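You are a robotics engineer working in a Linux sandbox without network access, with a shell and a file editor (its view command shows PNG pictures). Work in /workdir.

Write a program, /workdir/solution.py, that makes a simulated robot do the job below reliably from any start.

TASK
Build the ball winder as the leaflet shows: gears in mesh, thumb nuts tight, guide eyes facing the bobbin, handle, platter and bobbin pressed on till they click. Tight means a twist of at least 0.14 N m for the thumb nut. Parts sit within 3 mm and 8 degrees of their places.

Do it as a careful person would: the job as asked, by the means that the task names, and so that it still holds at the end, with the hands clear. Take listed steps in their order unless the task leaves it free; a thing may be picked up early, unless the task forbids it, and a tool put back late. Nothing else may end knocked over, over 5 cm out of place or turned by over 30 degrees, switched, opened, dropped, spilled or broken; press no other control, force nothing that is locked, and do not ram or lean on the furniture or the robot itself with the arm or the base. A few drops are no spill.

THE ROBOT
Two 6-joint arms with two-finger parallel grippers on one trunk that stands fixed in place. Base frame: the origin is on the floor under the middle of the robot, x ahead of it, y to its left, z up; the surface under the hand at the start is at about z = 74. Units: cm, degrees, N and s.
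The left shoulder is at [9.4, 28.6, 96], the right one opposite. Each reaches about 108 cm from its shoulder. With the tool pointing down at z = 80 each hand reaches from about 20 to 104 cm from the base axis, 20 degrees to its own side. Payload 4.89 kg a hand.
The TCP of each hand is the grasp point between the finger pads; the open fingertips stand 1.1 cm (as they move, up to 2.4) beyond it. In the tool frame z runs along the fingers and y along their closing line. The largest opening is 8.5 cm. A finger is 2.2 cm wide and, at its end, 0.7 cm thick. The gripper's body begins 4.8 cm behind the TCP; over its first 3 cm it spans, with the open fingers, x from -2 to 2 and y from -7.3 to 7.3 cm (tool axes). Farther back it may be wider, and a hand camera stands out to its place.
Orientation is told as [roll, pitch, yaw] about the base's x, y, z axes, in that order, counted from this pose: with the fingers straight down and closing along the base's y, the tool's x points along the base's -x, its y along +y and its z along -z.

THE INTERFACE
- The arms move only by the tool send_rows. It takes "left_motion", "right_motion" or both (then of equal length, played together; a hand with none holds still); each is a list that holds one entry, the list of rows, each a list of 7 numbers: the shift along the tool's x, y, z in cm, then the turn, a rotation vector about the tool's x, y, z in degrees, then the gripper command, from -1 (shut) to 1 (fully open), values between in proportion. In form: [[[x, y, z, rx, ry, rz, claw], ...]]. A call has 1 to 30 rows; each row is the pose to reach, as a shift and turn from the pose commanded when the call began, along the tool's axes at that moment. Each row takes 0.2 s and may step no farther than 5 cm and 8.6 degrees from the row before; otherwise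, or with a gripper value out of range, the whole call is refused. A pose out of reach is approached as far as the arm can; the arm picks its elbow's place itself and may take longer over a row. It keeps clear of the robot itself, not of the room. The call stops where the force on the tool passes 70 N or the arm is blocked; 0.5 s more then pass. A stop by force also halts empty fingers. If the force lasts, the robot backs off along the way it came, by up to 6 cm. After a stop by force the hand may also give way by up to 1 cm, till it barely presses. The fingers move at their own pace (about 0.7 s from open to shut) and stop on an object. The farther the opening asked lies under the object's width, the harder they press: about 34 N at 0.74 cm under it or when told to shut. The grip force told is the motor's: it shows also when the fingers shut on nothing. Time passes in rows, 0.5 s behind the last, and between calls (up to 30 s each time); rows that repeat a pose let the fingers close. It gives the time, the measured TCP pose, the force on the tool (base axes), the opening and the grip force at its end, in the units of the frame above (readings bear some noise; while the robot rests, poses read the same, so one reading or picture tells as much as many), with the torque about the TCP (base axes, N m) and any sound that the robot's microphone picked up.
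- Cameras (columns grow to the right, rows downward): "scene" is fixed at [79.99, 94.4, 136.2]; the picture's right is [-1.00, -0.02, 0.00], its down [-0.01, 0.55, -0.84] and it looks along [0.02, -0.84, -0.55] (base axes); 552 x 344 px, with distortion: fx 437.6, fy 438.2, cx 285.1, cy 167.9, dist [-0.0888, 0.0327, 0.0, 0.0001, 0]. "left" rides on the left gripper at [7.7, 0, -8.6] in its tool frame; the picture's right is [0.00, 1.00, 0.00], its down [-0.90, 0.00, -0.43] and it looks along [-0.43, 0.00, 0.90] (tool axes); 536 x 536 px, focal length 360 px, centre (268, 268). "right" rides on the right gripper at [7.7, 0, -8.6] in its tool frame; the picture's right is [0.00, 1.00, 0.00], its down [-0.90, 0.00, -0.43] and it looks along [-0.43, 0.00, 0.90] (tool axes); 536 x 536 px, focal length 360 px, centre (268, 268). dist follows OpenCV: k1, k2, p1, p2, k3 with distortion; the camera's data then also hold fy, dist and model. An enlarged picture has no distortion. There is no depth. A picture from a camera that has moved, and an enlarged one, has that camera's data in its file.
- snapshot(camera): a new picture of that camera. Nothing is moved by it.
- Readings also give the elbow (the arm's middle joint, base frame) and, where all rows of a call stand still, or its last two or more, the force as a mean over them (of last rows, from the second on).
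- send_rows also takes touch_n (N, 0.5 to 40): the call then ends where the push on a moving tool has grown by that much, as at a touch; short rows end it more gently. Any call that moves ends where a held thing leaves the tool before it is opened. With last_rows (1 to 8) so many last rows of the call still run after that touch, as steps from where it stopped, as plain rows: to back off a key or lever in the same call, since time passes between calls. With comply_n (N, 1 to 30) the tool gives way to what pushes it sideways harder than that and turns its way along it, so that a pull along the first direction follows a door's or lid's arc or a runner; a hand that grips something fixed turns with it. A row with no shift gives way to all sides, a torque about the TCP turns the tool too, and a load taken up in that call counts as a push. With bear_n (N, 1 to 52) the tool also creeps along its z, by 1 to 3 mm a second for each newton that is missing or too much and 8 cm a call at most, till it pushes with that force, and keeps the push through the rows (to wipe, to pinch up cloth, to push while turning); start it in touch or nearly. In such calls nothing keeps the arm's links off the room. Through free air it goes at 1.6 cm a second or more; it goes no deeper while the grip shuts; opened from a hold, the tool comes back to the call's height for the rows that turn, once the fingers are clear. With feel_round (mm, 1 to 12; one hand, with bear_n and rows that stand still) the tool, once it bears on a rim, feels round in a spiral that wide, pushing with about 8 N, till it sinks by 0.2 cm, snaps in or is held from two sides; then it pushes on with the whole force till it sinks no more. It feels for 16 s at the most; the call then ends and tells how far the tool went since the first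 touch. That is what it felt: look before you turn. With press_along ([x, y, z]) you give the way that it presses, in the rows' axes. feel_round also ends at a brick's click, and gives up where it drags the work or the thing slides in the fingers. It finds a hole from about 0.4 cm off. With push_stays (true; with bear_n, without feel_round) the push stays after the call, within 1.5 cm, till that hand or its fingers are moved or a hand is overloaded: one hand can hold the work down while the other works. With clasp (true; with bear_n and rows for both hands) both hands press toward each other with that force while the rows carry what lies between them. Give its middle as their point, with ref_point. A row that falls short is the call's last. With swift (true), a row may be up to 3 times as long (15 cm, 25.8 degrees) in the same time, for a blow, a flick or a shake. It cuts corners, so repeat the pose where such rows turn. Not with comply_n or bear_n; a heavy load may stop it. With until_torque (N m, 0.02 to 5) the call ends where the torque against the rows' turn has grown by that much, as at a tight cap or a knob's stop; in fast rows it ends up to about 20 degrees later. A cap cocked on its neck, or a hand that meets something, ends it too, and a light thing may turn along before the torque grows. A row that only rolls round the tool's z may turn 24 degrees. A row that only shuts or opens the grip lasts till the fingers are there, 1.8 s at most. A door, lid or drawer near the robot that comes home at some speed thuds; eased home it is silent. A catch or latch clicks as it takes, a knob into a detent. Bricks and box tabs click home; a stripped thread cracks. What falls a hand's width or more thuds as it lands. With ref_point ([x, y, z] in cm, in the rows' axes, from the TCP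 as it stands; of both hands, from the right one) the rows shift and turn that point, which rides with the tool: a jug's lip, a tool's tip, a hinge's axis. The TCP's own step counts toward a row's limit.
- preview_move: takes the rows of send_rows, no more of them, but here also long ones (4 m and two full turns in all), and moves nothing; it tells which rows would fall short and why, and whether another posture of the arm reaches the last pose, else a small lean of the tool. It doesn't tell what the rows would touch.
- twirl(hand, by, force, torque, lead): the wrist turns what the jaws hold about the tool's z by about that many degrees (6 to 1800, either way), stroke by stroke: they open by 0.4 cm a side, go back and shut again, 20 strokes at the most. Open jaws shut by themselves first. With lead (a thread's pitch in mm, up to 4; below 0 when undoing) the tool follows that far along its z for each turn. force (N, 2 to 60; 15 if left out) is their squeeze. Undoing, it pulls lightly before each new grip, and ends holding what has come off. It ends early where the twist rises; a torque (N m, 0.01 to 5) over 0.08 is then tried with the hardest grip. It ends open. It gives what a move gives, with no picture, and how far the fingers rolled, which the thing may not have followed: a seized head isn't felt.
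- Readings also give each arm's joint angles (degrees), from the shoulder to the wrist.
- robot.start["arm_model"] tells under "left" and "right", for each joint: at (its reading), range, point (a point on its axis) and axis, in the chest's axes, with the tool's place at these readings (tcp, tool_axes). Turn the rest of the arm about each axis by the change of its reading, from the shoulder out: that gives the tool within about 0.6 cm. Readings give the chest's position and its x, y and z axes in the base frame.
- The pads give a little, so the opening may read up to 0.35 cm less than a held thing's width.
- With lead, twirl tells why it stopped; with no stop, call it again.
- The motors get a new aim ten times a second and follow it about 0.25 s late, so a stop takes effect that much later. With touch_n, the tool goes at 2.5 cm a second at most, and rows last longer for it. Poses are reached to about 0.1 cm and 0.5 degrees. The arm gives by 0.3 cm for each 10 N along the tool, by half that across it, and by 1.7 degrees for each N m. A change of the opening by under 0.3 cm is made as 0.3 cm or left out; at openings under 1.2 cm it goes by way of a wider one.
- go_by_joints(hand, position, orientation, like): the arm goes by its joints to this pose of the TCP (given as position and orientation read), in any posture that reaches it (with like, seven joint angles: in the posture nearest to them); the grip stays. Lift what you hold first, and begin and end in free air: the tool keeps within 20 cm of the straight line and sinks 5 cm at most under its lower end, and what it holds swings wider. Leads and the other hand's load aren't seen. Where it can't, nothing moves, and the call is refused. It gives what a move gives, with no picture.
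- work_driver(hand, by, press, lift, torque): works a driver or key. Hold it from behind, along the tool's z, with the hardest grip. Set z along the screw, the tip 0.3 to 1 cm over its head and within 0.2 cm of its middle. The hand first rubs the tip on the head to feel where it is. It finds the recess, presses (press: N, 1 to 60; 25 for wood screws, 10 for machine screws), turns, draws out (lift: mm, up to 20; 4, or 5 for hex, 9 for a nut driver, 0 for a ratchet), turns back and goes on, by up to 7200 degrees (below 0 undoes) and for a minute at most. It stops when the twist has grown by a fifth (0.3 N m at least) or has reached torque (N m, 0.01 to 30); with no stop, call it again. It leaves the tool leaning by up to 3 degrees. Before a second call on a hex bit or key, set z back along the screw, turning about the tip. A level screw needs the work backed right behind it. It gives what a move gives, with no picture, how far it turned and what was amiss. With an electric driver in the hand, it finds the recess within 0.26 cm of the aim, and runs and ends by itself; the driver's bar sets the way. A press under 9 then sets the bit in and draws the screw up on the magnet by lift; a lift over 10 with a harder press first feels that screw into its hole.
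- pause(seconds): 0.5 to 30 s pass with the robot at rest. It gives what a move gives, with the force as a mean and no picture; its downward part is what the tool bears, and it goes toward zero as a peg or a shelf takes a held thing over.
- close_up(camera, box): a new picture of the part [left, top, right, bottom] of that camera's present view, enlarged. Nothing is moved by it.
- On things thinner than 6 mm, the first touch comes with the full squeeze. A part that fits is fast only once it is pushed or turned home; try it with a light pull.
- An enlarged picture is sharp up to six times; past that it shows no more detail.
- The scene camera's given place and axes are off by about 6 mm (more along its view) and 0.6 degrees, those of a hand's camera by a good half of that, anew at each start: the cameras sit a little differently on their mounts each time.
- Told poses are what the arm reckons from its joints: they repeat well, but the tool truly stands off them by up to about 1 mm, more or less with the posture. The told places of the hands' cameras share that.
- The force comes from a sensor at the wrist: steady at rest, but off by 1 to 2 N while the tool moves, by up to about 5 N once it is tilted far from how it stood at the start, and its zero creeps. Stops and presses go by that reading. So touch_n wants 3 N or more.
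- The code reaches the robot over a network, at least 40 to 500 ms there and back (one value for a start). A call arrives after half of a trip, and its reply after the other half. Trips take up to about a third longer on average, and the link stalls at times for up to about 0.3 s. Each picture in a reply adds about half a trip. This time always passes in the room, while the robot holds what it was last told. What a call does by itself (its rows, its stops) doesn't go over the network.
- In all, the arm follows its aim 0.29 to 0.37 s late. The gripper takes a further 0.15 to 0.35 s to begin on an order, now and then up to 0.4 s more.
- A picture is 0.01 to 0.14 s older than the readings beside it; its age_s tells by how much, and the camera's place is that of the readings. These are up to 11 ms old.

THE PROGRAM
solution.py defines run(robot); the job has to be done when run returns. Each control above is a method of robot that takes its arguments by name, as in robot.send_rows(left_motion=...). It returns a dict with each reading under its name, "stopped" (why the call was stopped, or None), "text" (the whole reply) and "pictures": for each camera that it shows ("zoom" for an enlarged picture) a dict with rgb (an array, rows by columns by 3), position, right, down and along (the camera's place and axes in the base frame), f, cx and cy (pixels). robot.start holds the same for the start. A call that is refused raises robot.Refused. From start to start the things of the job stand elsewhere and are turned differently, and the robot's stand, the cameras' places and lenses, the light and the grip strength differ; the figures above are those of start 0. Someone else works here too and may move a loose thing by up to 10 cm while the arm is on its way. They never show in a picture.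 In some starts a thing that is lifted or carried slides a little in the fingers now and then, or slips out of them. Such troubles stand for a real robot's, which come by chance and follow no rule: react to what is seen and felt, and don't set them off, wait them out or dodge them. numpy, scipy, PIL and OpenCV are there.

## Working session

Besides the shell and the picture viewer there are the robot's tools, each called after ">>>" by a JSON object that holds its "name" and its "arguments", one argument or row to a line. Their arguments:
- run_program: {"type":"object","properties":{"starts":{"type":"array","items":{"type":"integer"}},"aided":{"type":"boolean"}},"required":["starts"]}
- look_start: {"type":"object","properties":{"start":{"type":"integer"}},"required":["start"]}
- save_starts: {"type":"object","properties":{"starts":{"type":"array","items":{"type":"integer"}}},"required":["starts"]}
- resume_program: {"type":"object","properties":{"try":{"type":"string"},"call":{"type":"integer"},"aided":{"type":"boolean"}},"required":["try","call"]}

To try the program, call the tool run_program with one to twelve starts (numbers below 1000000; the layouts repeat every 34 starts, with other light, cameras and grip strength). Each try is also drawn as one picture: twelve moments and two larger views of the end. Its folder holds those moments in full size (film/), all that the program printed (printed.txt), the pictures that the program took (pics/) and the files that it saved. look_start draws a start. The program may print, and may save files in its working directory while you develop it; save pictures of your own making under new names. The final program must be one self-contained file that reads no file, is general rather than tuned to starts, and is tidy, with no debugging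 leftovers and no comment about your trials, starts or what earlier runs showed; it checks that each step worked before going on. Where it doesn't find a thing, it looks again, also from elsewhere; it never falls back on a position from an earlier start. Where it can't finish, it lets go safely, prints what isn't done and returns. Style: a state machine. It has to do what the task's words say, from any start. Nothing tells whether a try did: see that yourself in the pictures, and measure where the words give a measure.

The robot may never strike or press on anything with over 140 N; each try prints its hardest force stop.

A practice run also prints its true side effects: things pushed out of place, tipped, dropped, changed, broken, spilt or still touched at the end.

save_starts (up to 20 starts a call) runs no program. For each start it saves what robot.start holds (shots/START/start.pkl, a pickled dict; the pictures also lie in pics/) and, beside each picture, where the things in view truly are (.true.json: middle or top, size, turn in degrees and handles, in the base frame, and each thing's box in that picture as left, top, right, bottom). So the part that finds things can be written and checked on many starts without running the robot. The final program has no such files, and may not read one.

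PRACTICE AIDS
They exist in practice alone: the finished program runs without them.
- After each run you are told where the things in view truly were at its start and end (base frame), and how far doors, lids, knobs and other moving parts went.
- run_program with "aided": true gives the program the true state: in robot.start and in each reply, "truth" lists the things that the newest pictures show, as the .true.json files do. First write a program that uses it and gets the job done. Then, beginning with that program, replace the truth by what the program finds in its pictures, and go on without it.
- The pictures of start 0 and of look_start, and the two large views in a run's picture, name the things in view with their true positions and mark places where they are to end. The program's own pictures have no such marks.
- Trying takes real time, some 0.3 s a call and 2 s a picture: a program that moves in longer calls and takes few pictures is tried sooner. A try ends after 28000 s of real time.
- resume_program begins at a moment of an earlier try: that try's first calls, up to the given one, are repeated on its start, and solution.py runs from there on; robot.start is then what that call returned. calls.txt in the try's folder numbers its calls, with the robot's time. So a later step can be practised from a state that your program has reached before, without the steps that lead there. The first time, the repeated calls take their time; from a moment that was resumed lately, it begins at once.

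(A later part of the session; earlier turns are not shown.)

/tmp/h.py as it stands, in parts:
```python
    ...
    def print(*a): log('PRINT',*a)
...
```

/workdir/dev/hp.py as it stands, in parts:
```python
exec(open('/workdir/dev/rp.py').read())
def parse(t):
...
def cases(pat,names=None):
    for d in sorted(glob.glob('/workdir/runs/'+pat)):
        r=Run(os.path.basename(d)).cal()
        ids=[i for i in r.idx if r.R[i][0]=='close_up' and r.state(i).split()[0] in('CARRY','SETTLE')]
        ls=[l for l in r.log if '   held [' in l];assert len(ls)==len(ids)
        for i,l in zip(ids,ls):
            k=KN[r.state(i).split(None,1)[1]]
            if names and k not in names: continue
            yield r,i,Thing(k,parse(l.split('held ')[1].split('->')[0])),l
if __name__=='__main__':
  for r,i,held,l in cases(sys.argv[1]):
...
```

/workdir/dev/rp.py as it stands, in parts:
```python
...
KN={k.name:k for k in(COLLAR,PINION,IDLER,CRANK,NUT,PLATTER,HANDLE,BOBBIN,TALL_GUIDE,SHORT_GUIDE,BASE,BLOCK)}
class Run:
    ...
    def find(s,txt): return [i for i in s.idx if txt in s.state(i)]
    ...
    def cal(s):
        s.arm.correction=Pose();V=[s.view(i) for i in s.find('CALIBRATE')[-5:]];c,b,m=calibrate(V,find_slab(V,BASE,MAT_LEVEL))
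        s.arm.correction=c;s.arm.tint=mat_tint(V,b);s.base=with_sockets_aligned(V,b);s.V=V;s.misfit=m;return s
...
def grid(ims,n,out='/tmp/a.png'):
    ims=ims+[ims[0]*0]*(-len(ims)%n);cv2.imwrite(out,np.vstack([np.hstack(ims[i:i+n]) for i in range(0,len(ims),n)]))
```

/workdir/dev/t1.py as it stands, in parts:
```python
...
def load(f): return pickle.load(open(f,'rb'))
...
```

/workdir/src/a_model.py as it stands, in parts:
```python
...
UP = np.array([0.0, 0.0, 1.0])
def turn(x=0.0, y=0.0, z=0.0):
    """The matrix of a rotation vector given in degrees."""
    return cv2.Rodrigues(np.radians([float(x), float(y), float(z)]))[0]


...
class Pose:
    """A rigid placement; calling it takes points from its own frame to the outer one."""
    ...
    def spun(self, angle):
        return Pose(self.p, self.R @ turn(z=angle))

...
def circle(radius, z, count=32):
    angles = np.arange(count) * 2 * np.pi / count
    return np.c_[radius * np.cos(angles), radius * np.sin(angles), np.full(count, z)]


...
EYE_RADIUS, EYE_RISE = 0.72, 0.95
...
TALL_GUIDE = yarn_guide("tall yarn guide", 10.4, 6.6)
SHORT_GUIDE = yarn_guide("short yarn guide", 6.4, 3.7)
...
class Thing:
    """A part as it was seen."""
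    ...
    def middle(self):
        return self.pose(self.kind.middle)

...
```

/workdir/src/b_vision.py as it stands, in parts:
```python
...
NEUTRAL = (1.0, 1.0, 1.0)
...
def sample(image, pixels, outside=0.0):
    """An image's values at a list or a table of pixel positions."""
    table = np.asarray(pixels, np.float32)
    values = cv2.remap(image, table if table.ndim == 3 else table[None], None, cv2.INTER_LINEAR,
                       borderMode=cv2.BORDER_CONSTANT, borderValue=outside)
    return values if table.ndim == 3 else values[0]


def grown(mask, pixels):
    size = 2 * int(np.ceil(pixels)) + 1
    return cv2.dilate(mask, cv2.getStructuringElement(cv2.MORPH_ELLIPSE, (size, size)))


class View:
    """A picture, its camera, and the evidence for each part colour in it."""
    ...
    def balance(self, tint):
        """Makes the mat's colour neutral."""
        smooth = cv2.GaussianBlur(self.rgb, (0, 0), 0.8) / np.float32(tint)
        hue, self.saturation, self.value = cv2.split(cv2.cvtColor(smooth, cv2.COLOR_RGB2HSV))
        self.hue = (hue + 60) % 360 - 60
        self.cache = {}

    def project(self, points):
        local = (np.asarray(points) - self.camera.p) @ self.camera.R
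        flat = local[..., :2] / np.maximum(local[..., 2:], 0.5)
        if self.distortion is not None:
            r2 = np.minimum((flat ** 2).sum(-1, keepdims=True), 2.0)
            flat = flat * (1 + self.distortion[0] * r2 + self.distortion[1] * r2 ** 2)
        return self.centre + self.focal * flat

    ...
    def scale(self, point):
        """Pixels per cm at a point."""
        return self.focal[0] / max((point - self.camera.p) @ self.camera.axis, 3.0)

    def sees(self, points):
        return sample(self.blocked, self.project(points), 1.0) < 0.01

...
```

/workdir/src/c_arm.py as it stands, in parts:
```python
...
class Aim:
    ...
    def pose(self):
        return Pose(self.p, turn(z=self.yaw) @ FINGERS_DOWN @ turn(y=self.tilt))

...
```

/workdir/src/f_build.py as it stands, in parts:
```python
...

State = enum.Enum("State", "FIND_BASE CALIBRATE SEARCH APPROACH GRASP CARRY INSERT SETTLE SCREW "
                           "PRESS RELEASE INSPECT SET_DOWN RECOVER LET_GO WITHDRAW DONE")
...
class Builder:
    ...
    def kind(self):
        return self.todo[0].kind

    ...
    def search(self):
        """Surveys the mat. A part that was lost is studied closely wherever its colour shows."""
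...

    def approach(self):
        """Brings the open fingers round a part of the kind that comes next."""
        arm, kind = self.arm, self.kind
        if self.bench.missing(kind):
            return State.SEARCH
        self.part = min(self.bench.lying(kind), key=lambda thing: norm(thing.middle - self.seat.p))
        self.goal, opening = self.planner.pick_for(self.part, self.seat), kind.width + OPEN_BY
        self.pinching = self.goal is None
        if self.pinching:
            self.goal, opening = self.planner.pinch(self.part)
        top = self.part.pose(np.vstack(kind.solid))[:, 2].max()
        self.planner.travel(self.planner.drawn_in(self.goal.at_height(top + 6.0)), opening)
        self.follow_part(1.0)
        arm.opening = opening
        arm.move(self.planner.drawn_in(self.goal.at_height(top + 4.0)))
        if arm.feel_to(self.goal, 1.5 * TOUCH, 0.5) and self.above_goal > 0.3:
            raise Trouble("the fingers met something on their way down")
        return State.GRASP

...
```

```bash
cd /workdir && cat > dev/eye.py <<'E'
__name__='x';exec(open('/workdir/dev/hp.py').read())
def pose_of(r,l):
    m=re.search(r'guide \[([^]]*)\] h(\S+) l(\S+)',l);return r.base.pose@Pose(np.array(m[1].split(),float),turn(z=float(m[2]))),float(m[3])
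D=[]
for d in sorted(sum((glob.glob('/workdir/runs/'+p) for p in sys.argv[2:]),[])):
    r=Run(os.path.basename(d)).cal();n=os.path.basename(d)
    sv=[r.view(i) for i in r.find('SEARCH')[:4]]
    for k in(TALL_GUIDE,SHORT_GUIDE):
        L=lambda w:[l for l in r.log if w+' '+k.name in l]
        if L('seen'): D.append((n,'survey',sv,Thing(k,pose_of(r,L('seen')[0])[0],True)))
        f=L('follow');a=r.find('APPROACH '+k.name);g=r.find('GRASP '+k.name)
        if len(f)<2 or not g or len(a)>1 and a[1]<g[0] or pose_of(r,f[0])[1]>1: continue
        D.append((n,'approach',[r.view(a[0])],Thing(k,pose_of(r,f[0])[0],True)))
        D.append((n,'grasp',[r.view(g[0])],Thing(k,pose_of(r,f[1])[0],True)))
        c=[i for i in r.find('INSPECT '+k.name) if r.R[i][0]=='close_up']
        if c: D.append((n,'inspect',[r.view(c[-1])],Thing(k,pose_of(r,L('sits True')[-1])[0],True)))
out=[]
for n,w,V,t in D:
    U=[]
    for v in V:
        if v.sees(t.middle[None])[0] or len(V)==1:
            v=copy.copy(v);v.cache={};v.rgb=v.rgb.astype(np.uint8);v.hue=v.saturation=v.value=None;v.blocked=v.blocked.astype(np.uint8);U.append(v.__dict__|{'told':None,'tool':None,'camera':(v.camera.p,v.camera.R)})
    out.append((n,w,U,t.kind.name,t.pose.p,t.pose.R))
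pickle.dump(out,open(sys.argv[1],'wb'))
E
(python3 dev/eye.py /tmp/eye1.pkl '010_*' & python3 dev/eye.py /tmp/eye2.pkl '014_*' '017_*'; wait)
cat > dev/eye2.py <<'E'
exec(open('/workdir/dev/rp.py').read())
D=[]
for n,w,U,k,p,R in pickle.load(open('/tmp/eye1.pkl','rb'))+pickle.load(open('/tmp/eye2.pkl','rb')):
    V=[]
    for u in U:
        v=View.__new__(View);v.__dict__=u;v.camera=Pose(*u['camera']);v.rgb=v.rgb.astype(np.float32);v.blocked=v.blocked.astype(np.float32);v.balance(NEUTRAL);V.append(v)
    D.append((n,w,V,Thing(KN[k],Pose(p,R),True)))
def glint(views,thing,pose):
    ring = circle(EYE_RADIUS, 0) @ turn(y=90).T + UP * (thing.kind.height + EYE_RISE);total=0
    for view in views:
        width = max(1.0, 0.1 * view.scale(thing.middle))
        contrast = grown(view.value, width) + grown(-view.value, width)
        total += np.sqrt(sample(contrast * (1 - view.blocked), view.project(pose(ring)))).mean()
    return total
def report(g):
  for w in('survey','approach','grasp','inspect'):
    for k in(TALL_GUIDE,SHORT_GUIDE):
        print(w,k.name[:5],np.sort([g(V,t,t.pose)/g(V,t,t.pose.spun(90)) for n,ww,V,t in D if ww==w and t.kind is k]))
if __name__=='__main__':
    report(glint);ims=[]
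    for w in('survey','approach','grasp','inspect'):
        for n,ww,V,t in [d for d in D if d[1]==w][3::3][:7]:
            v=V[0];c=t.pose(UP*(t.kind.height+EYE_RISE));h=1.8*v.scale(c);k=200/(2*h);o=v.project(c)-h
            im=cv2.warpAffine(v.rgb[:,:,::-1].astype(np.uint8),np.array([[k,0,-k*o[0]],[0,k,-k*o[1]]]),(200,200),flags=cv2.INTER_CUBIC)
            for P,col in((t.pose,(0,255,0)),(t.pose.spun(90),(255,0,255))):
                for u in (v.project(P(circle(EYE_RADIUS,0,20)@turn(y=90).T+UP*(t.kind.height+EYE_RISE)))-o)*k: cv2.circle(im,tuple(u.round().astype(int)),1,col,-1)
            ims.append(im)
    grid(ims,7)
E
python3 dev/eye2.py
```

```text
survey tall  [1.17 1.18 1.21 1.21 1.29 1.31 1.32 1.36 1.37 1.38 1.39 1.4  1.41 1.43 1.43 1.46 1.49 1.53]
survey short [1.24 1.25 1.27 1.29 1.31 1.31 1.34 1.35 1.36 1.37 1.41 1.42 1.45 1.46 1.48 1.49 1.5  1.6 ]
approach tall  [1.37 1.38 1.42 1.45 1.48 1.5  1.52 1.53 1.55 1.55 1.56 1.58 1.59 1.6  1.61 1.66 1.74]
approach short [1.47 1.47 1.51 1.52 1.54 1.54 1.54 1.6  1.61 1.61 1.63 1.68 1.69 1.75 1.78 1.9 ]
grasp tall  [1.05 1.08 1.11 1.15 1.16 1.17 1.18 1.19 1.21 1.26 1.26 1.27 1.28 1.28 1.28 1.37 1.65]
grasp short [1.32 1.59 1.81 1.85 1.95 1.99 2.03 2.03 2.08 2.11 2.12 2.17 2.18 2.23 2.36 2.47]
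inspect tall  [0.93 1.09 1.23 1.25 1.32 1.34 1.36 1.41 1.42 1.45 1.46 1.48 1.57 1.61 1.62 1.63 1.76]
inspect short [1.45 1.46 1.48 1.49 1.49 1.51 1.52 1.52 1.52 1.54 1.54 1.55 1.56 1.56 1.59 1.63]
```

View /tmp/a.png

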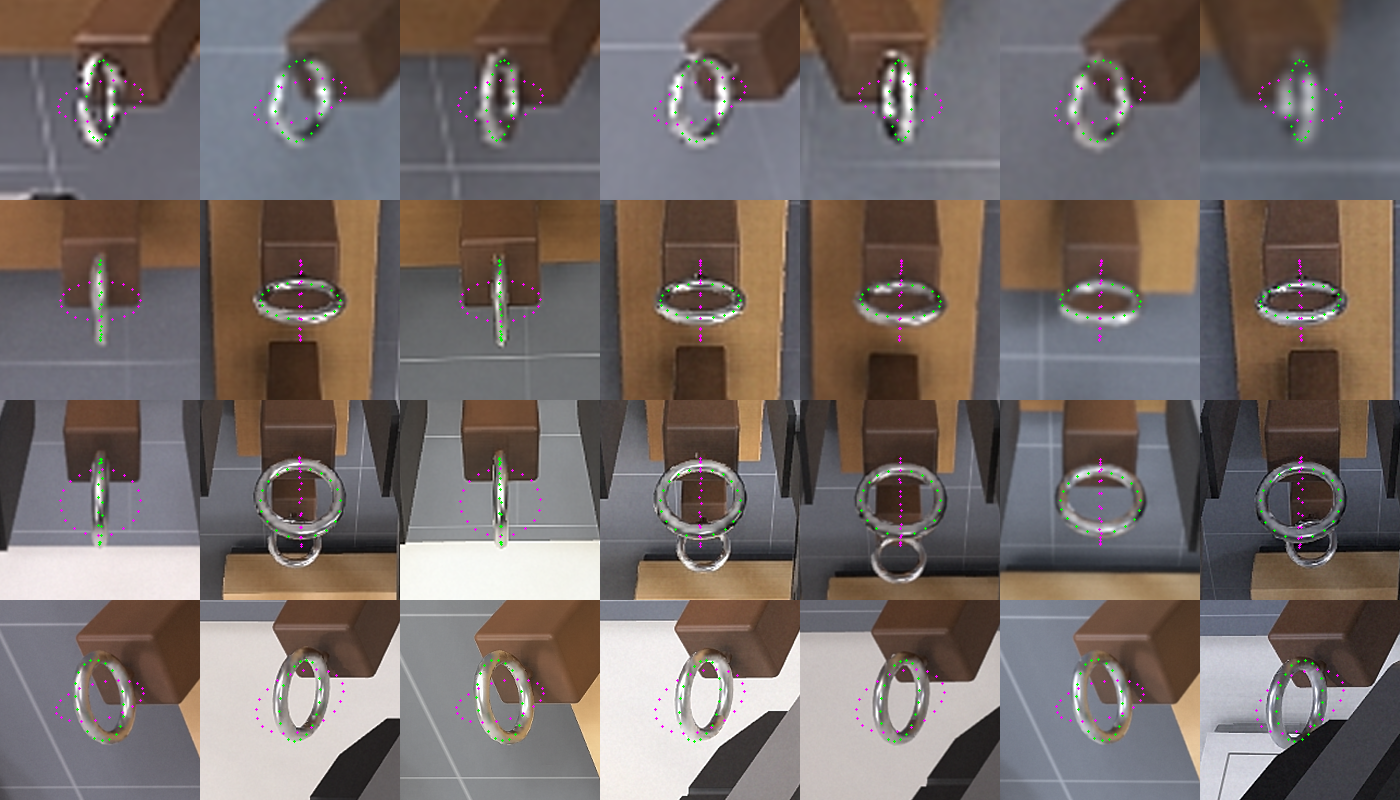

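```bash
cd /workdir && cat dev/build.sh && wc -l src/*.py && cat src/a_model.py src/b_vision.py
```

```text
#!/bin/sh
# build.sh [final | dev [extra.py]]
cd /workdir; cat src/[a-f]_*.py > solution.py
[ "$1" = final ] || cat dev/wrap.py $2 >> solution.py
python3 -c "import ast;ast.parse(open('/workdir/solution.py').read())" && wc -l solution.py
  252 src/a_model.py
  502 src/b_vision.py
  257 src/c_arm.py
  318 src/d_plan.py
  171 src/e_scout.py
  330 src/f_build.py
 1830 total
"""Builds the ball winder in the leaflet's order, with one arm and its hand camera.

The camera is first calibrated on the winder's base. Parts are found by colour and measured by
fitting their outlines: where they lie, in the fingers, and once more on their seats.
Units are cm, degrees, N and N m. A part's origin is the middle of its foot, its z points up.
"""
import copy
import enum
import itertools
from dataclasses import dataclass, field

import cv2
import numpy as np
from scipy import ndimage
from scipy.optimize import least_squares
from scipy.spatial.transform import Rotation

# --------------------------------------------------------------------------------------------
# Geometry
# --------------------------------------------------------------------------------------------

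UP = np.array([0.0, 0.0, 1.0])


def turn(x=0.0, y=0.0, z=0.0):
    """The matrix of a rotation vector given in degrees."""
    return cv2.Rodrigues(np.radians([float(x), float(y), float(z)]))[0]


def wrap(angle, period=360.0):
    return (angle + period / 2) % period - period / 2


def norm(vector):
    return np.linalg.norm(vector, axis=-1)


def bearing(vector):
    return np.degrees(np.arctan2(vector[1], vector[0]))


def ramp(value, zero, one):
    return np.clip((value - zero) / (one - zero), 0.0, 1.0)


class Pose:
    """A rigid placement; calling it takes points from its own frame to the outer one."""

    def __init__(self, position=(0.0, 0.0, 0.0), rotation=None):
        self.p = np.array(position, float)
        self.R = np.eye(3) if rotation is None else rotation

    def __call__(self, points):
        return np.asarray(points, float) @ self.R.T + self.p

    def __matmul__(self, other):
        return Pose(self(other.p), self.R @ other.R)

    def inverse(self):
        return Pose(-self.p @ self.R, self.R.T)

    def shifted(self, by):
        return Pose(self.p + by, self.R)

    def spun(self, angle):
        return Pose(self.p, self.R @ turn(z=angle))

    @property
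    def axis(self):
        return self.R[:, 2]

    @property
    def heading(self):
        return bearing(self.R[:, 0])

    @property
    def lean(self):
        return np.degrees(np.arccos(np.clip(self.R[2, 2], -1.0, 1.0)))


def circle(radius, z, count=32):
    angles = np.arange(count) * 2 * np.pi / count
    return np.c_[radius * np.cos(angles), radius * np.sin(angles), np.full(count, z)]


def square(side, z):
    return circle(side / np.sqrt(2), z, 4) @ turn(z=45).T


def box(*axes):
    return np.array(list(itertools.product(*axes)), float)


def slab(length, width, low, high):
    return box((-length / 2, length / 2), (-width / 2, width / 2), (low, high))


def lathe(*profile):
    """A convex turned piece from its (radius, height) pairs."""
    return np.vstack([circle(radius, z) for radius, z in profile])


def toothed_disc(teeth):
    pitch = 0.15 * teeth
    tooth = np.vstack([box((pitch - 0.4, pitch), (-0.2, 0.2), (0.25, 0.75)),
                       box((pitch + 0.26,), (-0.09, 0.09), (0.25, 0.75)),
                       box((pitch - 0.4, pitch + 0.13), (-0.04, 0.04), (0.0, 1.0))])
    disc = lathe((pitch - 0.34, 0.0), (pitch - 0.33, 1.0))
    return [disc] + [tooth @ turn(z=360 * i / teeth).T for i in range(teeth)]


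# --------------------------------------------------------------------------------------------
# The kit
# --------------------------------------------------------------------------------------------

@dataclass(eq=False)
class Kind:
    """The shape of a sort of part, and how it is handled."""
    name: str
    colour: str
    pieces: list                                # convex pieces that show in its colour
    rims: list = field(default_factory=list)    # edges on its ends: (loop, +1 top / -1 foot)
    tenon: list = field(default_factory=list)   # pieces hidden while it stands in a socket
    metal: list = field(default_factory=list)   # bright fittings, not part of the outline
    width: float = 0.0      # between the pads
    neck: tuple = (0, 0)    # the heights between which the pads may lie
    entry: float = 0.0      # how far above its seat it meets its axle, pin or socket
    proud: float = 0.3      # how far above its seat it may stop at a light touch
    settles: float = 0.0    # the lean from which it drops back on its foot
    period: float = 0.0     # the spin after which it sits the same again (0: any spin will do)
    teeth: int = 0
    clicks: bool = False

    def __post_init__(self):
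        self.solid = self.pieces + self.tenon + self.metal
        points = np.vstack(self.pieces)
        self.radius = norm(points[:, :2]).max()
        self.height = points[:, 2].max()
        self.middle = UP * (points[:, 2].min() + self.height) / 2
        self.size = max(2 * self.radius, self.height)


BORE = 0.455
CRANK_PIN = np.array([-3.3, 0.0, 1.0])
EYE_RADIUS, EYE_RISE = 0.72, 0.95
TENON = 1.6


def yarn_guide(name, top, neck):
    return Kind(name, "brown", [slab(1.45, 1.45, TENON, top)], rims=[(square(1.42, top), 1)],
                tenon=[slab(1.0, 1.0, 0.0, TENON)], metal=[slab(0.4, 1.7, top, top + 1.8)],
                width=1.5, neck=(neck, top), entry=TENON, period=180)


COLLAR = Kind("thrust collar", "gold", [lathe((1.04, 0), (1.09, 0.05), (1.09, 0.75), (1.04, 0.8))],
              rims=[(circle(BORE, 0.8), 1), (circle(BORE, 0), -1)],
              width=2.15, neck=(0.15, 0.8), entry=4.0, settles=45)
PINION = Kind("spindle pinion", "red",
              toothed_disc(12) + [lathe((1.0, 1.0), (1.0, 4.15), (0.95, 4.2)),
                                  lathe((0.6, 4.2), (0.6, 4.95), (0.48, 5.2))],
              rims=[(circle(0.48, 5.2), 1)],
              width=2.0, neck=(1.7, 4.2), entry=3.2, settles=25, period=30, teeth=12)
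IDLER = Kind("idler gear", "gold", toothed_disc(18) + [lathe((1.3, 1.0), (1.3, 2.2))],
             rims=[(circle(BORE, 2.2), 1), (circle(BORE, 0), -1)],
             width=2.6, neck=(1.15, 2.2), entry=3.2, settles=55, period=20, teeth=18)
CRANK = Kind("crank gear", "blue", toothed_disc(32) + [lathe((1.3, 1.0), (1.3, 2.2))],
             rims=[(circle(BORE, 2.2), 1), (circle(BORE, 0), -1)],
             metal=[lathe((0.3, 0), (0.3, 1.4)) + CRANK_PIN],
             width=2.6, neck=(1.12, 2.2), entry=3.2, settles=55, period=360, teeth=32)
NUT = Kind("thumb nut", "pale",
           [lathe((0.9, 0), (0.9, 0.35)), lathe((1.26, 0.38), (1.26, 1.3), (1.19, 1.4))],
           rims=[(circle(BORE, 1.4), 1), (circle(1.19, 1.4), 1),
                 (circle(BORE, 0), -1), (circle(0.9, 0), -1)],
           width=2.6, neck=(0.35, 1.3), entry=0.95, proud=0.85, settles=40)
PLATTER = Kind("bobbin platter", "pale",
               [lathe((3.6, 0), (3.6, 0.4)), lathe((1.3, 0.4), (1.3, 2.55), (1.12, 2.9))],
               rims=[(circle(1.12, 2.9), 1), (circle(0.62, 0), -1)],
               width=2.6, neck=(0.7, 2.55), entry=1.0, proud=0.5, settles=55, clicks=True)
HANDLE = Kind("crank handle", "brown",
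              [lathe((0.7, 0), (0.7, 1.6)),
               lathe((0.7, 1.6), (0.9, 2.6), (0.9, 4.7), (0.7, 5.25), (0.3, 5.4))],
              width=1.8, neck=(2.7, 4.7), entry=1.4, proud=0.7, settles=2, clicks=True)
BOBBIN = Kind("winder bobbin", "green", [lathe((1.97, 0), (1.6, 7.4), (1.42, 7.95), (0.6, 8.2))],
              width=3.5, neck=(4.3, 7.4), entry=2.6, proud=0.9, settles=8, clicks=True)
TALL_GUIDE = yarn_guide("tall yarn guide", 10.4, 6.6)
SHORT_GUIDE = yarn_guide("short yarn guide", 6.4, 3.7)

BASE_TOP = 2.8
AXLES = {"crank": -7.82, "idler": -0.26, "spindle": 4.30}
SOCKETS = {"tall": (12.2, 3.4), "short": (12.2, -3.4)}
BASE = Kind("winder base", "wood",
            [np.vstack([slab(29, 13, 0.8, BASE_TOP - 0.1), slab(28.8, 12.8, 0.8, BASE_TOP)])],
            metal=[lathe((0.4, 0), (0.4, 4.0)) + (x, 0, BASE_TOP) for x in AXLES.values()])
BLOCK = Kind("guide block", "wood", [slab(12, 4.8, 0, 2.0)])
MAT = Kind("project board", "grey", [slab(96, 36, -0.6, 0)])
LEAFLET = Kind("room kept for the leaflet", "pale",
               [box((-36, 36), (17, 45), (0, 12)), box((-36, 36), (21, 45), (0, 27))])
MAT_LEVEL = 74.6    # a first guess, measured anew in the calibration


@dataclass(eq=False)
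class Step:
    """A part and its seat in the frame of the base (the handle's seat rides on the crank)."""
    kind: Kind
    where: str
    seat: Pose


STEPS = [
    *(Step(COLLAR, f"the {name} axle", Pose((x, 0, BASE_TOP))) for name, x in AXLES.items()),
    Step(PINION, "the spindle axle", Pose((AXLES["spindle"], 0, 3.6))),
    Step(IDLER, "the idler axle", Pose((AXLES["idler"], 0, 3.6))),
    Step(CRANK, "the crank axle", Pose((AXLES["crank"], 0, 3.6))),
    Step(NUT, "the crank axle", Pose((AXLES["crank"], 0, 5.87))),
    Step(NUT, "the idler axle", Pose((AXLES["idler"], 0, 5.87))),
    Step(PLATTER, "the pinion", Pose((AXLES["spindle"], 0, 7.8))),
    Step(HANDLE, "the crank pin", Pose(CRANK_PIN)),
    Step(BOBBIN, "the platter", Pose((AXLES["spindle"], 0, 8.3))),
    Step(TALL_GUIDE, "its socket", Pose((*SOCKETS["tall"], BASE_TOP - TENON))),
    Step(SHORT_GUIDE, "its socket", Pose((*SOCKETS["short"], BASE_TOP - TENON))),
]
MESHES_WITH = {IDLER: PINION, CRANK: IDLER}


@dataclass(eq=False)
class Thing:
    """A part as it was seen."""
    kind: Kind
    pose: Pose
    sunk: bool = False      # its tenon is in a socket
    edges: float = 0.0      # the share of its outline that lay on edges of the pictures
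    fill: float = 0.0       # how much more of its colour lay inside the outline than round it

    @property
    def shown(self):
        return self.kind.pieces + ([] if self.sunk else self.kind.tenon)

    @property
    def middle(self):
        return self.pose(self.kind.middle)

    @property
    def score(self):
        return self.edges + 0.5 * self.fill

    @property
    def sure(self):
        return self.edges > np.clip(0.88 - 0.5 * self.fill, 0.5, 0.78)

    def at(self, pose):
        return Thing(self.kind, pose, self.sunk)


# --------------------------------------------------------------------------------------------
# Seeing
# --------------------------------------------------------------------------------------------

HUES = {"wood": (20, 48), "gold": (27, 68), "blue": (190, 240), "red": (-25, 12),
        "green": (105, 170), "brown": (10, 27.5)}
NEUTRAL = (1.0, 1.0, 1.0)
UNKNOWN = 0.35      # the colour evidence of a place that is out of sight

# How freely a fit may shift a thing along x, y, z (cm) and turn it about them (degrees).
ON_SUPPORT = np.array([1.0, 1.0, 1e-3, 1e-2, 1e-2, 10.0])
ON_AXLE = np.array([0.05, 0.05, 0.5, 0.5, 0.5, 10.0])
SPINNING = np.array([1e-3, 1e-3, 1e-3, 1e-2, 1e-2, 10.0])
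IN_FINGERS = np.array([0.1, 0.1, 0.25, 0.5, 2.0, 10.0])
ANYHOW = np.array([1.0, 1.0, 1.0, 15.0, 15.0, 15.0])


def paint(canvas, points, value=1):
    """Fills the convex hull of some pixel positions."""
    hull = cv2.convexHull(np.round(np.clip(points, -3e4, 3e4) * 16).astype(np.int32))
    cv2.fillConvexPoly(canvas, hull, float(value), shift=4)


def sample(image, pixels, outside=0.0):
    """An image's values at a list or a table of pixel positions."""
    table = np.asarray(pixels, np.float32)
    values = cv2.remap(image, table if table.ndim == 3 else table[None], None, cv2.INTER_LINEAR,
                       borderMode=cv2.BORDER_CONSTANT, borderValue=outside)
    return values if table.ndim == 3 else values[0]


def grown(mask, pixels):
    size = 2 * int(np.ceil(pixels)) + 1
    return cv2.dilate(mask, cv2.getStructuringElement(cv2.MORPH_ELLIPSE, (size, size)))


class View:
    """A picture, its camera, and the evidence for each part colour in it."""

    def __init__(self, picture, tint=NEUTRAL, correction=None):
        self.rgb = picture["rgb"].astype(np.float32)
        self.shape = self.rgb.shape[:2]
        u, _, vt = np.linalg.svd(np.array([picture[k] for k in ("right", "down", "along")]).T)
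        self.told = Pose(picture["position"], u @ vt)
        self.camera = self.told @ (correction or Pose())
        self.focal = np.array([picture["f"], picture.get("fy") or picture["f"]])
        self.centre = np.array([picture["cx"], picture["cy"]]) - 0.5
        self.distortion = picture.get("dist")
        self.blocked = np.zeros(self.shape, np.float32)
        self.tool = None
        self.balance(tint)

    def balance(self, tint):
        """Makes the mat's colour neutral."""
        smooth = cv2.GaussianBlur(self.rgb, (0, 0), 0.8) / np.float32(tint)
        hue, self.saturation, self.value = cv2.split(cv2.cvtColor(smooth, cv2.COLOR_RGB2HSV))
        self.hue = (hue + 60) % 360 - 60
        self.cache = {}

    def project(self, points):
        local = (np.asarray(points) - self.camera.p) @ self.camera.R
        flat = local[..., :2] / np.maximum(local[..., 2:], 0.5)
        if self.distortion is not None:
            r2 = np.minimum((flat ** 2).sum(-1, keepdims=True), 2.0)
            flat = flat * (1 + self.distortion[0] * r2 + self.distortion[1] * r2 ** 2)
        return self.centre + self.focal * flat

    def ray(self, pixel):
        direction = self.camera.R @ np.append((pixel - self.centre) / self.focal, 1.0)
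        return direction / norm(direction)

    def at_height(self, pixel, z):
        ray = self.ray(pixel)
        return self.camera.p + ray * (z - self.camera.p[2]) / min(ray[2], -0.02)

    def scale(self, point):
        """Pixels per cm at a point."""
        return self.focal[0] / max((point - self.camera.p) @ self.camera.axis, 3.0)

    def sees(self, points):
        return sample(self.blocked, self.project(points), 1.0) < 0.01

    def silhouette(self, pieces, pose):
        mask = np.zeros(self.shape, np.float32)
        for piece in pieces:
            paint(mask, self.project(pose(piece)))
        return mask

    def behind(self, things):
        """The same view with some things marked as blocking it."""
        view = copy.copy(self)
        view.cache = {}
        for thing in things:
            hidden = grown(self.silhouette(thing.kind.solid, thing.pose), 3)
            view.blocked = np.maximum(view.blocked, hidden)
        return view

    def evidence(self, kind):
        """For each pixel, from 0 to 1, how much it looks like that kind of part."""
        key = kind if kind.colour == "pale" else kind.colour
        if key not in self.cache:
            self.cache[key] = np.where(self.blocked > 0, UNKNOWN,
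                                       self.likeness(kind)).astype(np.float32)
        return self.cache[key]

    def likeness(self, kind):
        hue, saturation, value = self.hue, self.saturation, self.value
        if kind.colour == "pale":
< truncated lines 375-452 >
...:
        colour = sample(view.evidence(thing.kind), pixels)
        fall = np.roll(colour, 5, 1) - np.roll(colour, -5, 1)
        merit[outer] *= 0.4 + np.clip(fall[outer], -0.3, 1.0)
    best = np.arange(len(points)), merit.argmax(1)
    bend = np.minimum(before[best] - 2 * strength[best] + after[best], -1e-6)
    offsets = steps[best[1]] + 0.5 * np.clip((before[best] - after[best]) / (2 * bend), -1, 1)
    return points, normals, np.where(merit[best] > 0, offsets, np.nan)


def judged(views, thing):
    """Scores how well a thing's outline and colour agree with the pictures."""
    hits, fills = [], []
    for view in views:
        scale = view.scale(thing.middle)
        offsets = match_edges(view, thing, max(2.5, 0.08 * scale))[2]
        inside = view.silhouette(thing.shown, thing.pose)
        around = (grown(inside, max(3, 0.3 * scale)) > inside) & (view.blocked == 0)
        inside = (inside > 0) & (view.blocked == 0)
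        if len(offsets) >= 16 and inside.any() and around.any():
            colour = view.evidence(thing.kind)
            hits.append(abs(offsets) < max(0.9, 0.045 * scale))
            fills.append(colour[inside].mean() - colour[around].mean())
    if hits:
        thing.edges, thing.fill = np.concatenate(hits).mean(), np.mean(fills)
    return thing


def nudged(pose, pivot, frame, change):
    """A pose shifted along and turned about the axes of a frame."""
    rotation = turn(*(frame @ change[3:]))
    return Pose(pivot + frame @ change[:3] + rotation @ (pose.p - pivot), rotation @ pose.R)


def with_teeth_aligned(views, thing):
    """Spins a gear, by less than half a tooth, to where the pictures show its teeth."""
    teeth = thing.kind.teeth
    ring = thing.pose(circle(0.15 * teeth + 0.12, 0.5, 16 * teeth))
    total = 0j
    for view in views:
        colour = sample(view.evidence(thing.kind), view.project(ring)).reshape(teeth, 16)
        whole = view.sees(ring).reshape(teeth, 16).all(1)
        total += (colour[whole] * np.exp(2j * np.pi * np.arange(16) / 16)).sum()
    return thing.at(thing.pose.spun(np.degrees(np.angle(total)) / teeth))


def fit(views, thing, freedom, frame=np.eye(3), reach=0.3):
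    """Draws a thing's outline onto the edges of the pictures, and scores the result."""
    if thing.kind.teeth:
        thing = with_teeth_aligned(views, thing)
    first, pivot, change = thing.pose, thing.middle, np.zeros(6)
    for search in np.geomspace(reach, 0.07, 5):
        rows, gaps = [], []
        for view in views:
            scale = view.scale(pivot)
            points, normals, offsets = match_edges(view, thing, max(2.0, search * scale))
            found = ~np.isnan(offsets)
            points, normals = points[found], normals[found]
            motions = [*frame.T, *(np.radians(np.cross(axis, points - pivot)) for axis in frame.T)]
            pixels = view.project(points)
            rows.append(np.array([((view.project(points + 0.01 * motion) - pixels) * normals).sum(1)
                                  for motion in motions]).T * 100 / scale)
            gaps.append(offsets[found] / scale)
        rows, gaps = np.vstack(rows), np.concatenate(gaps)
        if len(gaps) < 10:
            break
        step = np.zeros(6)
        for _ in range(4):
            weights = 4e4 / len(gaps) / (1 + ((gaps - rows @ step) / (0.4 * search)) ** 2)
            step = np.linalg.solve(rows.T * weights @ rows + np.diag(freedom ** -2.0),
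                                   rows.T * weights @ gaps - change / freedom ** 2)
        change += step
        thing = thing.at(nudged(first, pivot, frame, change))
    return judged(views, thing)


class Window:
    """The colour evidence round a place, in which silhouettes are slid to their best match."""

    def __init__(self, view, evidence, kind, place, reach):
        self.view = view
        self.step = max(1.0, view.scale(place) * min(0.2, kind.size / 24))
        half = (0.75 * kind.size + reach + 0.6) * view.scale(place) / self.step
        self.corner = view.project(place) - int(half) * self.step
        cells = np.arange(2 * int(half) + 1) * self.step
        self.patch = sample(cv2.GaussianBlur(evidence, (0, 0), 0.4 * self.step),
                            np.dstack(np.meshgrid(cells, cells)) + self.corner, UNKNOWN)

    def match(self, thing):
        """The best contrast that the thing's silhouette finds, and the pixel of its middle."""
        pieces = [self.view.project(thing.pose(piece)) / self.step for piece in thing.shown]
        low = np.vstack(pieces).min(0) - 3
        size = np.ceil(np.vstack(pieces).max(0) + 4 - low).astype(int)
        inside = np.zeros(np.minimum(size[::-1], self.patch.shape), np.float32)
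        for piece in pieces:
            paint(inside, piece - low)
        around = grown(inside, 2) - inside
        stencil = inside / max(inside.sum(), 1) - around / max(around.sum(), 1)
        _, contrast, _, at = cv2.minMaxLoc(cv2.matchTemplate(self.patch, stencil, cv2.TM_CCORR))
        return contrast, self.view.project(thing.middle) + self.corner + (at - low) * self.step


def with_eye_aligned(views, thing):
    """Spins a yarn guide by a quarter turn if need be, so that its eye looks along its x."""
    ring = circle(EYE_RADIUS, 0) @ turn(y=90).T + UP * (thing.kind.height + EYE_RISE)

    def glint(pose):
        total = 0.0
        for view in views:
            width = max(1.0, 0.1 * view.scale(thing.middle))
            contrast = grown(view.value, width) + grown(-view.value, width)
            total += np.sqrt(sample(contrast * (1 - view.blocked), view.project(pose(ring)))).mean()
        return total

    thing.pose = max(thing.pose, thing.pose.spun(90), key=glint)
    return thing


def with_pin_aligned(views, thing):
    """Spins the crank gear by whole teeth to where the pictures show its pin."""
    tip = CRANK_PIN + np.vstack([circle(0.12, z, 6) for z in (1.1, 1.25, 1.4)])
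    face = [circle(4.4, 1.0)]
    bare = [(1 - view.evidence(CRANK)) * view.silhouette(face, thing.pose) * (1 - view.blocked)
            for view in views]
    poses = [thing.pose.spun(360 * i / CRANK.teeth) for i in range(CRANK.teeth)]
    marks = [sum(sample(image, view.project(pose(tip))).mean() for view, image in zip(views, bare))
             for pose in poses]
    if max(marks) > 0.25:
        thing.pose = poses[int(np.argmax(marks))]
    return thing


def with_details(views, thing):
    if thing.kind.tenon:
        return with_eye_aligned(views, thing)
    return with_pin_aligned(views, thing) if thing.kind is CRANK else thing


def track(view, thing, reach, spins=(0,)):
    """Finds a thing again near its place, at the same height and lean."""
    window = Window(view, view.evidence(thing.kind), thing.kind, thing.middle, reach)
    fits = [fit([view], thing, ON_SUPPORT)]
    for spin in spins:
        guess = thing.at(thing.pose.spun(spin))
        for _ in range(2):
            place = view.at_height(window.match(guess)[1], guess.middle[2])
            guess = guess.at(guess.pose.shifted(place - guess.middle))
        fits.append(fit([view], guess, ON_SUPPORT))
    return max(fits, key=lambda found: found.score)


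def unexplained(view, kind, known):
    """A kind's colour evidence without the known things that have the same colour."""
    evidence = view.evidence(kind).copy()
    for thing in known:
        alike = thing.kind.colour == kind.colour
        pieces = thing.kind.solid if alike else thing.kind.metal if kind.colour == "pale" else []
        if pieces:
            evidence[grown(view.silhouette(pieces, thing.pose), 2) > 0] = 0.0
    return evidence


def patches(view, kind, evidence, z):
    """The places, at height z, of patches of a kind's colour that are about its size."""
    mask = cv2.morphologyEx((evidence > 0.5).astype(np.uint8), cv2.MORPH_OPEN, np.ones((3, 3)))
    _, _, stats, centres = cv2.connectedComponentsWithStats(mask)
    least = 0.3 * kind.radius * min(2 * kind.radius, kind.height)
    for area, centre in zip(stats[1:, cv2.CC_STAT_AREA], centres[1:]):
        place = view.at_height(centre, z)
        if view.ray(centre)[2] < -0.3 and least < area / view.scale(place) ** 2 < 3 * kind.size ** 2:
            yield place


def attitudes(kind, place):
    """A part with its middle at a place, in every way in which it may have come to rest."""
    for lean in range(0, 91 if kind is COLLAR else 181, 15):
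        count = max(1, round(24 * np.sin(np.radians(lean))))
        for heading in np.arange(count) * 360 / count:
            for spin in (0, 22, 45, 67) if kind.tenon and lean < 20 else (0,):
                rotation = turn(z=heading) @ turn(y=lean) @ turn(z=spin)
                yield Thing(kind, Pose(place - rotation @ kind.middle, rotation))


def crossing(views, pixels):
    """The point nearest to the rays through one pixel of each view, and their mean miss."""
    across = [np.eye(3) - np.outer(view.ray(pixel), view.ray(pixel))
              for view, pixel in zip(views, pixels)]
    pulls = [matrix @ view.camera.p for matrix, view in zip(across, views)]
    point = np.linalg.lstsq(sum(across), sum(pulls), rcond=None)[0]
    return point, np.mean([norm(matrix @ point - pull) for matrix, pull in zip(across, pulls)])


def rests(thing, known):
    """Whether a part's lowest point is level with the top of a thing beneath it."""
    low = thing.pose(np.vstack(thing.kind.solid))[:, 2].min()
    return any(abs(low - other.pose.p[2] - other.kind.height) < 0.25
               and norm((thing.middle - other.middle)[:2]) < other.kind.radius for other in known)


def turned_over(thing):
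    """The same part the other way up, with its widest piece in the same place."""
    points = np.vstack(thing.kind.pieces)
    waist = points[norm(points[:, :2]) > thing.kind.radius - 0.01, 2].mean()
    return thing.at(thing.pose @ Pose(2 * waist * UP, turn(x=180)))


def fit_anyhow(views, kind, place, known):
    """The pose of a part that may lie or lean in any way, from several views of its place.

    A disc looks much the same either way up; there, what it rests on decides.
    """
    windows = [Window(view, unexplained(view, kind, known), kind, place, 2.5) for view in views]
    guesses = []
    for guess in attitudes(kind, place):
        for _ in range(2):
            contrasts, pixels = zip(*(window.match(guess) for window in windows))
            middle, miss = crossing(views, pixels)
            guess = guess.at(guess.pose.shifted(np.clip(middle - guess.middle, -5, 5)))
        guesses.append((np.mean(contrasts) - 0.3 * miss, guess))
    guesses.sort(key=lambda pair: -pair[0])
    varied = []
    for _, guess in guesses:
        if (len(varied) < 5 or guess.pose.lean < 1
                or all(guess.pose.axis @ other.pose.axis < 0.92 for other in varied)):
            varied.append(guess)
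    fits = [fit(views, fit(views, guess, ANYHOW, reach=0.4), ANYHOW) for guess in varied[:15]]
    best = max(fits, key=lambda found: found.score)
    twin = fit(views, turned_over(best), ANYHOW)
    if twin.score > best.score - 0.2:
        best = max(best, twin, key=lambda found:
                   found.score + 0.3 * rests(found, known) + 0.12 * (found.pose.lean < 60))
    return with_details(views, best)


def find_slab(views, kind, level, allowed=lambda middles: 1.0):
    """Finds the base, the block or the mat in a plan of the table drawn from the pictures."""
    cell = 0.5
    xs, ys = np.meshgrid(np.arange(10, 150, cell), np.arange(-80, 90, cell))
    ground = np.dstack([xs, ys, np.full(xs.shape, level + kind.height)])
    seen = [view.sees(ground) for view in views]
    votes = sum(sample(view.evidence(kind), view.project(ground)) * mask
                for view, mask in zip(views, seen))
    plan = np.where(sum(seen) > 0, votes / np.maximum(sum(seen), 1), UNKNOWN).astype(np.float32)
    best, half, mask = Thing(kind, Pose()), int(kind.radius / cell) + 5, allowed(ground)
    for heading in range(0, 180, 2):
        inside = np.zeros((2 * half + 1,) * 2, np.float32)
        paint(inside, (kind.pieces[0] @ turn(z=heading).T)[:, :2] / cell + half)
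        around = grown(inside, 3) - inside
        if kind is MAT:
            inside *= grown(around, 3)
        response = cv2.filter2D(plan, -1, inside / inside.sum() - around / around.sum())
        _, contrast, _, (column, row) = cv2.minMaxLoc(response * mask)
        if contrast > best.fill:
            pose = Pose((xs[row, column], ys[row, column], level), turn(z=heading))
            best = Thing(kind, pose, fill=contrast)
    return best if best.fill > 0.3 else None


def covers(thing, points, margin=0.0):
    """Whether points lie over a slab."""
    extent = thing.kind.pieces[0].max(0)[:2] + margin
    return (abs(thing.pose.inverse()(points)[..., :2]) < extent).all(-1)


def with_sockets_aligned(views, base):
    """Turns the base end for end if its dark sockets show at the other end."""
    holes = np.vstack([circle(0.25, BASE_TOP, 8) + (x, y, 0) for x, y in SOCKETS.values()])

    def light(pose):
        values = [sample(view.value, view.project(pose(holes)))[view.sees(pose(holes))]
                  for view in views]
        return np.concatenate(values + [[255.0]]).mean()

    base.pose = min(base.pose, base.pose.spun(180), key=light)
    return base


def mat_tint(views, base):
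    """The colour cast of the mat round the base."""
    band = base.pose(box(range(-19, 20), range(-11, 12), [0]))
    band = band[~covers(base, band, 2.5)]
    colours = [sample(view.rgb, view.project(band))[view.sees(band)] for view in views]
    colour = np.median(np.vstack(colours), axis=0) + 1.0
    return colour / colour.mean()


def calibrate(views, base):
    """The camera's true seat on the hand and the base's pose that explain all views together.

    Returns the camera's correction, the base and the typical misfit in pixels.
    """
    def unpack(x):
        return Pose(x[:3], turn(*x[3:6])), base.at(base.pose.shifted(x[6:9]).spun(x[9]))

    def misfit(x):
        correction, placed = unpack(x)
        gaps = [x[:6] * 2.0]
        for view, (points, normals, targets) in zip(views, matches):
            view.camera = view.told @ correction
            gaps.append(((view.project(placed.pose(points)) - targets) * normals).sum(1))
        return np.concatenate(gaps)

    loose = np.array([1.0, 1.0, 1.0, 1.0, 1.0, 3.0])
    sights = [fit([view], fit([view], base, loose, reach=2.0), loose) for view in views]
    x = np.zeros(10)
    for _ in range(3):
        matches = []
        for view, sight in zip(views, sights):
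            points, normals, offsets = match_edges(view, sight, 2.5)
            found = ~np.isnan(offsets)
            targets = view.project(points) + offsets[:, None] * normals
            matches.append((sight.pose.inverse()(points[found]), normals[found], targets[found]))
        x = least_squares(misfit, x, loss="soft_l1", f_scale=0.4).x
        sights = [unpack(x)[1]] * len(views)
    return (*unpack(x), np.median(abs(misfit(x))))
```

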